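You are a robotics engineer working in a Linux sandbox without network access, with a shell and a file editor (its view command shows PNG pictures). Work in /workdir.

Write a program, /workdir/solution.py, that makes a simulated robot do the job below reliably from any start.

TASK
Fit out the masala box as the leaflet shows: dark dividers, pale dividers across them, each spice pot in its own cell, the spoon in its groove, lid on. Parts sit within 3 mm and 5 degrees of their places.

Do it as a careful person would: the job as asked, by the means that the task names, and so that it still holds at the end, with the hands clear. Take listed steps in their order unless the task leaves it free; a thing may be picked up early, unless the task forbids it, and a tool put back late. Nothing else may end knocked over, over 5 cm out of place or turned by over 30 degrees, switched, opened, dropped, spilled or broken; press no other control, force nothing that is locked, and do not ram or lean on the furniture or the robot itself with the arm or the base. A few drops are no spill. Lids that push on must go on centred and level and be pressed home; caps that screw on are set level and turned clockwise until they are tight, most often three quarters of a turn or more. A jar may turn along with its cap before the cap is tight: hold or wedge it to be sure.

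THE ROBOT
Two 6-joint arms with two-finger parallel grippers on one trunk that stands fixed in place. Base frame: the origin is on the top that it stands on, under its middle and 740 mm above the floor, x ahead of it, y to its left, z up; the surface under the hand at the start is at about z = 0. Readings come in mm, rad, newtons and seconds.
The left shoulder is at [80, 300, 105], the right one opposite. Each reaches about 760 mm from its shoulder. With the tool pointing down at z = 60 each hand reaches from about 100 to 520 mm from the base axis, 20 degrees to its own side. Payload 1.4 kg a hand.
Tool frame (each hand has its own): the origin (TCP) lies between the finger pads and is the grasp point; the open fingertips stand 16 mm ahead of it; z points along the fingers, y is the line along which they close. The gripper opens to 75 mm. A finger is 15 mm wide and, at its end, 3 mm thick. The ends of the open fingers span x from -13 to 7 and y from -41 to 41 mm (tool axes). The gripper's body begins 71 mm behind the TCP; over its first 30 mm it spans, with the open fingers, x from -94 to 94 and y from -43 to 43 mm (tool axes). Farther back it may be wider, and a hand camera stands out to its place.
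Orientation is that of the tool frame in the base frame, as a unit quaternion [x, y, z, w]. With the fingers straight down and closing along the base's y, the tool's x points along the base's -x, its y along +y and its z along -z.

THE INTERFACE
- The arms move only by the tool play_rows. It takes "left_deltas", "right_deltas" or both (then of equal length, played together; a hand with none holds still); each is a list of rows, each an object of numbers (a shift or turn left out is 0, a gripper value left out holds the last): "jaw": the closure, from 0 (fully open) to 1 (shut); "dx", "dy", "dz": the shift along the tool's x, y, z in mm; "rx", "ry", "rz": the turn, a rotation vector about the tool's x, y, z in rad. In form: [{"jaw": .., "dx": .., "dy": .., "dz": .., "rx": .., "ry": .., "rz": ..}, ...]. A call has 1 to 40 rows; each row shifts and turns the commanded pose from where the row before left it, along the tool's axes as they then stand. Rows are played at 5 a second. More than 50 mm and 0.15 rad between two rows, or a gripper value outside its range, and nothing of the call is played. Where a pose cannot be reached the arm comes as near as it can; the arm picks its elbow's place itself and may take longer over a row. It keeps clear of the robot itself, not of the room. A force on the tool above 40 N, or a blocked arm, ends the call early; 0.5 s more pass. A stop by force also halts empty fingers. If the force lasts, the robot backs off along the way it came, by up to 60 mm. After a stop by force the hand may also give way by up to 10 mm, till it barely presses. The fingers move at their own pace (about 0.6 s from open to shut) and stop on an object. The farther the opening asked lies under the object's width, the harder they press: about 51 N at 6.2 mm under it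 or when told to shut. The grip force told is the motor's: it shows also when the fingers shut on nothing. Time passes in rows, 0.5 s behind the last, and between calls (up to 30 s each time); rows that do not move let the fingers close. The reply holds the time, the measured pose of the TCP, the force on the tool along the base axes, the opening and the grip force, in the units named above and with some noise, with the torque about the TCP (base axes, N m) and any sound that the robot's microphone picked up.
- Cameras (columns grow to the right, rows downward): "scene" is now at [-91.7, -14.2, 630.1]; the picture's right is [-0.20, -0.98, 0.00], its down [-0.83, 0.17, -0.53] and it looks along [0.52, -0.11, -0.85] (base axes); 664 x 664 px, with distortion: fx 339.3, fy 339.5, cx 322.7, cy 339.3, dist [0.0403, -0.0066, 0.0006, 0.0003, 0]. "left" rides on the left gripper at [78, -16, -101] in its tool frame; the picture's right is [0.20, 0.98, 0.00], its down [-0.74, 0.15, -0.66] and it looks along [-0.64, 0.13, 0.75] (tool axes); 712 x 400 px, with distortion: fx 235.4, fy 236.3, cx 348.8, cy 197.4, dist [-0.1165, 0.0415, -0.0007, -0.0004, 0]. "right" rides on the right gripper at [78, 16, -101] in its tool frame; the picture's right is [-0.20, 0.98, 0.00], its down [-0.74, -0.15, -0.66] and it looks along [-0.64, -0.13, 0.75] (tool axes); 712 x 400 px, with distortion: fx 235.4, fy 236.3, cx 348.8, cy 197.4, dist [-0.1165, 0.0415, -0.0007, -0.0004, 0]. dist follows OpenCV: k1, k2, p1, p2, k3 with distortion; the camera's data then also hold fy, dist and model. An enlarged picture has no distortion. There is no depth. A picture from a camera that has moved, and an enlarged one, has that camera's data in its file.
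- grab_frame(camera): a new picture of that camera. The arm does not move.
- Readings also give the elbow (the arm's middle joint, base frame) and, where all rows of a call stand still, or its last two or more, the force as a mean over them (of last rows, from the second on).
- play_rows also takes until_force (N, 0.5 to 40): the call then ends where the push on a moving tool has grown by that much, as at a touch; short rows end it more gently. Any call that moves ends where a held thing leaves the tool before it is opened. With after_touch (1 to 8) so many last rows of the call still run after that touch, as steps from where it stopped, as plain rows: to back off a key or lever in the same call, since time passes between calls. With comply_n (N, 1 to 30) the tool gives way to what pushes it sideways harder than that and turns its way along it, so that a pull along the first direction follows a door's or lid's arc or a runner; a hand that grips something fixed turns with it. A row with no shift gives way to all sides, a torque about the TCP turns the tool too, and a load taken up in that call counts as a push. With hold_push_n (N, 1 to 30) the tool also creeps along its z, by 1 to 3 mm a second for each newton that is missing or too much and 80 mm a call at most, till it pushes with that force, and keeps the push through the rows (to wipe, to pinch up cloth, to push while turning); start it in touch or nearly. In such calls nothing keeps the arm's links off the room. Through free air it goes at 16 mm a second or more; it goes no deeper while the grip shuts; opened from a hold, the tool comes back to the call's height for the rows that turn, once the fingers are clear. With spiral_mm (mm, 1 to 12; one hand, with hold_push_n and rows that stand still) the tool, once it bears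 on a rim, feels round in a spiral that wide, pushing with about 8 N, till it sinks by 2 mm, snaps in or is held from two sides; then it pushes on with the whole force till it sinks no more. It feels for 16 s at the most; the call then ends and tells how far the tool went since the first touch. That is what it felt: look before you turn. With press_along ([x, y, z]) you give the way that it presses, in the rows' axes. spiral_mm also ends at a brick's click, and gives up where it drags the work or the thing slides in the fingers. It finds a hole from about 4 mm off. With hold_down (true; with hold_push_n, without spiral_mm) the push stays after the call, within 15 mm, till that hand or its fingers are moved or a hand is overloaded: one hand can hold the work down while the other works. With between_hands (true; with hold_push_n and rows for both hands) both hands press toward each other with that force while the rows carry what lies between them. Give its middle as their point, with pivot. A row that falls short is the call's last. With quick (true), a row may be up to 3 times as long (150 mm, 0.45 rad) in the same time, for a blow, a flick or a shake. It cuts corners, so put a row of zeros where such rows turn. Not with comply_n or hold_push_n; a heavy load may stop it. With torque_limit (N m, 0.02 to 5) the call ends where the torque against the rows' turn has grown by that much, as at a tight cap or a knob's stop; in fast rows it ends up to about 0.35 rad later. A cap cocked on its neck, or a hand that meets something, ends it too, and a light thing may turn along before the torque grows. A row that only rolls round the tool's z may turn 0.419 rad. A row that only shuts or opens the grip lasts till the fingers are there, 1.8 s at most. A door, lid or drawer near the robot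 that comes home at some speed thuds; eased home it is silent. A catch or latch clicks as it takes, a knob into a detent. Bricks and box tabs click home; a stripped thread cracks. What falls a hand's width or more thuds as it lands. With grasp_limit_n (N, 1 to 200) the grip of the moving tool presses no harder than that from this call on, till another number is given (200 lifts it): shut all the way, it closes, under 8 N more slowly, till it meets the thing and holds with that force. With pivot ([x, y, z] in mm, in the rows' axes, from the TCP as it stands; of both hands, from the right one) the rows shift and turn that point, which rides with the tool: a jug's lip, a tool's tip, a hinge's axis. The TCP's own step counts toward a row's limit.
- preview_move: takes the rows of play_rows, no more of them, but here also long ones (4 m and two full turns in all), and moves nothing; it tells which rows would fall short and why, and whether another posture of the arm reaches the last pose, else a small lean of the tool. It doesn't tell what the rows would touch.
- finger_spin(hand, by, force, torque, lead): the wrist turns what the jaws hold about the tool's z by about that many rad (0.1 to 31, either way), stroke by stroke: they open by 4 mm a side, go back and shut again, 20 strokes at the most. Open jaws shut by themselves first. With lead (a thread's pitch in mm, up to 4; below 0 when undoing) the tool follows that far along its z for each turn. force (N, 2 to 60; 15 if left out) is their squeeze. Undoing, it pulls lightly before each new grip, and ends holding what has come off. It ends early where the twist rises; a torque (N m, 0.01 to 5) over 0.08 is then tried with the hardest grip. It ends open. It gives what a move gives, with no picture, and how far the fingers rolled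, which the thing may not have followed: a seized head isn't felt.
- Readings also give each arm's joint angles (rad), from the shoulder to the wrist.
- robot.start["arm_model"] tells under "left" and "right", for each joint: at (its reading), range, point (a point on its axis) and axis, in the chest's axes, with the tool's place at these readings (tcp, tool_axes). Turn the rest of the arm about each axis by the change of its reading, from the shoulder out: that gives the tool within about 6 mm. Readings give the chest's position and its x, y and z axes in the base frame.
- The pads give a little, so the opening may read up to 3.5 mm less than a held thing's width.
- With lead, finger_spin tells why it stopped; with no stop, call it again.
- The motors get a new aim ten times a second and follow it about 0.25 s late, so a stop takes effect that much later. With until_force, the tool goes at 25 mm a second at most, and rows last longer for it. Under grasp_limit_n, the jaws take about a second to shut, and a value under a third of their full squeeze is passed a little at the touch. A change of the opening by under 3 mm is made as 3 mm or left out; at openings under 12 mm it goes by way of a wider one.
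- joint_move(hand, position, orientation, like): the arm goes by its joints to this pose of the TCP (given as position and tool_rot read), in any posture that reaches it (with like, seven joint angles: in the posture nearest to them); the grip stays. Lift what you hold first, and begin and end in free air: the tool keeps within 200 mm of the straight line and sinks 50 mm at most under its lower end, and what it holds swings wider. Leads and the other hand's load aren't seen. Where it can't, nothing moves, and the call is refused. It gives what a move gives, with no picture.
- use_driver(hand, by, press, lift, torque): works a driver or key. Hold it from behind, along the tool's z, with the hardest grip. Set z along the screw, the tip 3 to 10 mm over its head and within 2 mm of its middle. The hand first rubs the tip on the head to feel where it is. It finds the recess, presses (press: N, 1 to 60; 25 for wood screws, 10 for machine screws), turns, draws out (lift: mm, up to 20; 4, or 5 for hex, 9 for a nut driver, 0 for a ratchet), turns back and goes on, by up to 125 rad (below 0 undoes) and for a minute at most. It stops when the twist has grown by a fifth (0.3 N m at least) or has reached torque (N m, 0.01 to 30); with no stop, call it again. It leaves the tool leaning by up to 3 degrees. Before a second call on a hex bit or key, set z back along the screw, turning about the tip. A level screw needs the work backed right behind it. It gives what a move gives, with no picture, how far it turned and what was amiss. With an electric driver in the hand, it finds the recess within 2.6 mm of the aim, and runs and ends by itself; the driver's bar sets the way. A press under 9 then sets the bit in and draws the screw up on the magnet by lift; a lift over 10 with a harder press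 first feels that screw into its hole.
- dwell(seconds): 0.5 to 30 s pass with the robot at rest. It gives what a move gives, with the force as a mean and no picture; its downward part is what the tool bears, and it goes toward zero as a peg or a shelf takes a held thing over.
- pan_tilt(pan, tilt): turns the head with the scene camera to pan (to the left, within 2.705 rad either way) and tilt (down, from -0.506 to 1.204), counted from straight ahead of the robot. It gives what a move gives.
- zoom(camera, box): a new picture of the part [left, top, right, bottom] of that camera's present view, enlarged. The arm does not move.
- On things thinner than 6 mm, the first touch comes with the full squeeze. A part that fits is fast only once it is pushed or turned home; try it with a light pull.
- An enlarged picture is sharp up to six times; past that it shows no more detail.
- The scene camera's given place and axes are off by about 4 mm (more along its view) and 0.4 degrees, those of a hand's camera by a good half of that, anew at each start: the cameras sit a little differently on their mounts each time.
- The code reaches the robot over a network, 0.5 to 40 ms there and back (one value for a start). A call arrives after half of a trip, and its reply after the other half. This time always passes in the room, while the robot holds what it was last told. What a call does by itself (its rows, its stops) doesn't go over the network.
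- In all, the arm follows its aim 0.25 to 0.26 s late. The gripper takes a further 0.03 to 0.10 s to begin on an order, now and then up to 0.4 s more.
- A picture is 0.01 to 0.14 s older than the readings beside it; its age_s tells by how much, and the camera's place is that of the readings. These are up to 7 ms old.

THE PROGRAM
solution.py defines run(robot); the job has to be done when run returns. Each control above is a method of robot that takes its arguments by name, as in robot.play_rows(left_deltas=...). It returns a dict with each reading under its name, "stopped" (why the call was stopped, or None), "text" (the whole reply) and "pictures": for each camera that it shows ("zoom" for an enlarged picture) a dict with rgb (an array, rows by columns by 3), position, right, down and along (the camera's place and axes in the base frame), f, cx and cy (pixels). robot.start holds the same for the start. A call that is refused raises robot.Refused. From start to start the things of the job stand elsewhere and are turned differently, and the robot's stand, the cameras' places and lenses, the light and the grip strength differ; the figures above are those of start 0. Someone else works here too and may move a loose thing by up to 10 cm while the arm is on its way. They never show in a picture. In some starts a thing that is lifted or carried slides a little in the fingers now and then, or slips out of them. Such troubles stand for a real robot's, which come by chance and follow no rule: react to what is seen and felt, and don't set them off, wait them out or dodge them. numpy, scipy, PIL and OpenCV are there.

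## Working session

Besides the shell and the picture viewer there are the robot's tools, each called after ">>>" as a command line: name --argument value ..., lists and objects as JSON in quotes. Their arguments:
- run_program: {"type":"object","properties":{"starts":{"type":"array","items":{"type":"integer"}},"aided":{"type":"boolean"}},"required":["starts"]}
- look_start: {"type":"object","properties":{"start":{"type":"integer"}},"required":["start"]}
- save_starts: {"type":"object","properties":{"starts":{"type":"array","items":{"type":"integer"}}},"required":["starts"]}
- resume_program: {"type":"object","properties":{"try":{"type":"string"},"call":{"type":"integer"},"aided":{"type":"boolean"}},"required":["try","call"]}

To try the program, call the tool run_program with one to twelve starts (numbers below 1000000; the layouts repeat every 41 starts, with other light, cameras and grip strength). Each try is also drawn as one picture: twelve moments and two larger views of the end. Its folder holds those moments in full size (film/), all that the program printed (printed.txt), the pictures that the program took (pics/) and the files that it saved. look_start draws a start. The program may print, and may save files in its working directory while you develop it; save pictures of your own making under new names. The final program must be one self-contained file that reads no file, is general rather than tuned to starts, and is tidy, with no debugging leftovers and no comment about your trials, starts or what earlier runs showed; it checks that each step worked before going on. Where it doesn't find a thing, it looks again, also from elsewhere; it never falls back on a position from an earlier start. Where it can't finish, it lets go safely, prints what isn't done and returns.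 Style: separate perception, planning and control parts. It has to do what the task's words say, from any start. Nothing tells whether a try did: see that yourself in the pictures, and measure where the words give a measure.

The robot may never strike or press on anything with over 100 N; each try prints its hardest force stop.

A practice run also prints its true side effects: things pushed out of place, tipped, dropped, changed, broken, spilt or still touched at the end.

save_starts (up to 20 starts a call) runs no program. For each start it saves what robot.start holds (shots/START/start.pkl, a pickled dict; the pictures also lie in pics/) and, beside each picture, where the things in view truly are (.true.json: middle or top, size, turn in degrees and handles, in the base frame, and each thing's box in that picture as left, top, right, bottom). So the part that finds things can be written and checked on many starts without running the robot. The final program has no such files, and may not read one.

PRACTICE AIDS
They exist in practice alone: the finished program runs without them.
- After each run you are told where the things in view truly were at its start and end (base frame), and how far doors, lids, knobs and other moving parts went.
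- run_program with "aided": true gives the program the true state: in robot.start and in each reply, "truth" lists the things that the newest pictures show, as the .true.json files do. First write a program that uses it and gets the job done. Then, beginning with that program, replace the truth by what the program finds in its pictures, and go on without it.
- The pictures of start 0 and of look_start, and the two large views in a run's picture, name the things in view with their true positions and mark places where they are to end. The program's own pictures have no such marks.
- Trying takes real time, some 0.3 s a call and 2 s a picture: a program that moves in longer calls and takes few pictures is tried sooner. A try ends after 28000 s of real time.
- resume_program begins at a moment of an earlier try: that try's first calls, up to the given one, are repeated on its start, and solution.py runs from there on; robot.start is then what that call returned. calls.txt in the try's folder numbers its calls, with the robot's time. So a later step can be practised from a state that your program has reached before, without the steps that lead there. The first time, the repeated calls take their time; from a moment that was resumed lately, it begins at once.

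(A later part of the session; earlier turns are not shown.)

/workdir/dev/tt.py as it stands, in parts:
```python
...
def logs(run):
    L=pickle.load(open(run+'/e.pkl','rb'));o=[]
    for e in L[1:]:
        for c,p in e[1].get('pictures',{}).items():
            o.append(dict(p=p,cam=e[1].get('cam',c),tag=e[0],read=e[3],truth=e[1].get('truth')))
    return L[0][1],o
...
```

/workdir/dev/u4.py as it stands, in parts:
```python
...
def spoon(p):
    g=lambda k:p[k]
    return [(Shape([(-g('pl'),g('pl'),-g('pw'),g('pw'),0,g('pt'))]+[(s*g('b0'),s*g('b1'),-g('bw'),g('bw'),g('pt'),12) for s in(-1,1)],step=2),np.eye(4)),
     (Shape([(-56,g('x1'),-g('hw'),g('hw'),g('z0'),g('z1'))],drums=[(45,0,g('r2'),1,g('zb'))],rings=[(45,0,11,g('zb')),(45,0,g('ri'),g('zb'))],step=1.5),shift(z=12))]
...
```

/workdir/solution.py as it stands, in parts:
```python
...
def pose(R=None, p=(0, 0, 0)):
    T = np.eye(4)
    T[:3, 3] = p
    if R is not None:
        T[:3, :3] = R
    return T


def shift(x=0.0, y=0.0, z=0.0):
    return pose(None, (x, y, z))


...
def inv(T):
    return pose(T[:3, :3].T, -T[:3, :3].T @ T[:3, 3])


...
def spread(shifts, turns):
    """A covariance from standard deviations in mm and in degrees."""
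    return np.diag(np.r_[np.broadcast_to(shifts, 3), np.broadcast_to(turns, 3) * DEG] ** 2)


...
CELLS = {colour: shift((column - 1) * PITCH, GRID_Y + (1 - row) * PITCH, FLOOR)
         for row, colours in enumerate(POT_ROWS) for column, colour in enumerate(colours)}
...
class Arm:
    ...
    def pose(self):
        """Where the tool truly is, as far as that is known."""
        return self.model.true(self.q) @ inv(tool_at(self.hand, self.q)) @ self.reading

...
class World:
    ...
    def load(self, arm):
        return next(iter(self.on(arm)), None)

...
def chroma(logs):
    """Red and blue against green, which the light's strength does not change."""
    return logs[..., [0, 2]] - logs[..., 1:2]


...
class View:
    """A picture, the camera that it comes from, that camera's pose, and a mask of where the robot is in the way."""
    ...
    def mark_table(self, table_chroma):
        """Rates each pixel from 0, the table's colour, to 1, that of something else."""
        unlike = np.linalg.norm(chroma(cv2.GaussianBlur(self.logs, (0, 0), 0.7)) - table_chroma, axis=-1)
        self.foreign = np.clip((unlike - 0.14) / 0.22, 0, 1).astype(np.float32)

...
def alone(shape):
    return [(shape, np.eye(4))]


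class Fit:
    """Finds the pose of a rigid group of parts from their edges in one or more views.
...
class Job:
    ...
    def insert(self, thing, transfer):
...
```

```bash
cd /workdir/dev; cat > m38.py <<'E'
import sys,glob,json,re,types,numpy as np
from PIL import Image
sys.path.insert(0,'/workdir/dev')
import final_037 as S
np.set_printoptions(precision=1,suppress=True)
for l in open('e037.txt'):
    n,r=l.split(':');b,d,p,s,lid=[[float(v) for v in x.split() if v!='-'] for x in r.split('|')]
    f=sorted(glob.glob(f'/workdir/runs/037_start{n}/pics/*_zoom.png'))[-2]
    j=json.load(open(f[:-4]+'.json'));j['rgb']=np.array(Image.open(f).convert('RGB'))
    C=np.eye(4);C[:3,:3]=np.array([j['right'],j['down'],j['along']]).T;C[:3,3]=j['position']
    v=S.View(j,types.SimpleNamespace(pose=C))
    h=j['rgb'].shape[0]
    px=v.logs.reshape(-1,3);ch=S.chroma(v.logs).reshape(-1,S.chroma(v.logs).shape[-1])
    teal=(j['rgb'][...,1].astype(int)>j['rgb'][...,0]+15).reshape(-1)
    v.mark_table(np.median(ch[teal],0))
    w=S.World();B=S.shift(b[0],b[1],0);a=np.radians(b[2]);B[:2,:2]=[[np.cos(a),-np.sin(a)],[np.sin(a),np.cos(a)]]
    pots=[(w.pots[c].shape,S.CELLS[c]) for c in w.pots]
    fit=S.Fit([v],S.alone(w.box.shape)+pots,B,S.spread((6,6,4),(0.5,0.5,1.5)),[],400)
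    fit=S.Fit([v],S.alone(w.box.shape),fit.pose,S.spread((1.5,1.5,1.5),(0.4,0.4,0.5)),[(sh,fit.pose@T) for sh,T in pots],200)
    g=fit.pose@S.GROOVE
    sp=S.Fit([v],S.alone(w.spoon.shape),g,S.spread((3,3,0.2),(0.2,0.2,2)),[(w.box.shape,fit.pose)],300)
    e=S.inv(g)@sp.pose
    t=(B[:2,:2].T@(np.array(s[:2])-b[:2])+[0,90.5]) if s else None
    print(n,f[-12:],'box score %.2f spoon score %.2f'%(fit.score,sp.score),'picture',e[:2,3],'yaw %.1f'%np.degrees(np.arctan2(e[1,0],e[0,0])),'truth',t)
E
python3 m38.py; cmp /workdir/solution.py final_037.py && echo same; grep -n -i "start [0-9]\|trial\|debug\|TODO\|log(" /workdir/solution.py | head
```

```text
40 681_zoom.png box score 0.80 spoon score 0.64 picture [ 1.  -1.4] yaw 0.5 truth [ 1.2 -0.7]
495 677_zoom.png box score 0.78 spoon score 0.54 picture [0.3 0. ] yaw -0.5 truth [-0.3 -0.4]
498 633_zoom.png box score 0.70 spoon score 0.54 picture [0.2 1.1] yaw 0.2 truth [-0.   0.5]
501 668_zoom.png box score 0.78 spoon score 0.56 picture [-0.4  1.1] yaw 0.1 truth [-0.3  1.4]
504 716_zoom.png box score 0.83 spoon score 0.59 picture [-1.3  0.7] yaw 0.5 truth [-1.3  0.6]
508 624_zoom.png box score 0.84 spoon score 0.56 picture [-0.2  1. ] yaw -0.4 truth None
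511 685_zoom.png box score 0.75 spoon score 0.54 picture [-0.2  1.8] yaw 0.1 truth [-0.7  1.4]
517 654_zoom.png box score 0.76 spoon score 0.55 picture [0.6 0.8] yaw 0.3 truth [0.3 0.4]
520 643_zoom.png box score 0.73 spoon score 0.61 picture [-1.8  1.2] yaw -0.1 truth [-1.8  0.4]
523 729_zoom.png box score 0.72 spoon score 0.55 picture [-1.4  1.3] yaw -0.1 truth None
526 700_zoom.png box score 0.75 spoon score 0.55 picture [-0.5  1.4] yaw -0.1 truth None
529 763_zoom.png box score 0.68 spoon score 0.69 picture [0.4 0.2] yaw -0.4 truth [-0.4 -0.5]
same
660:        self.logs = np.log(self.light)
722:        here = np.linalg.norm(np.log(profile[:, 3:-1] / profile[:, 1:-3]), axis=2)
```

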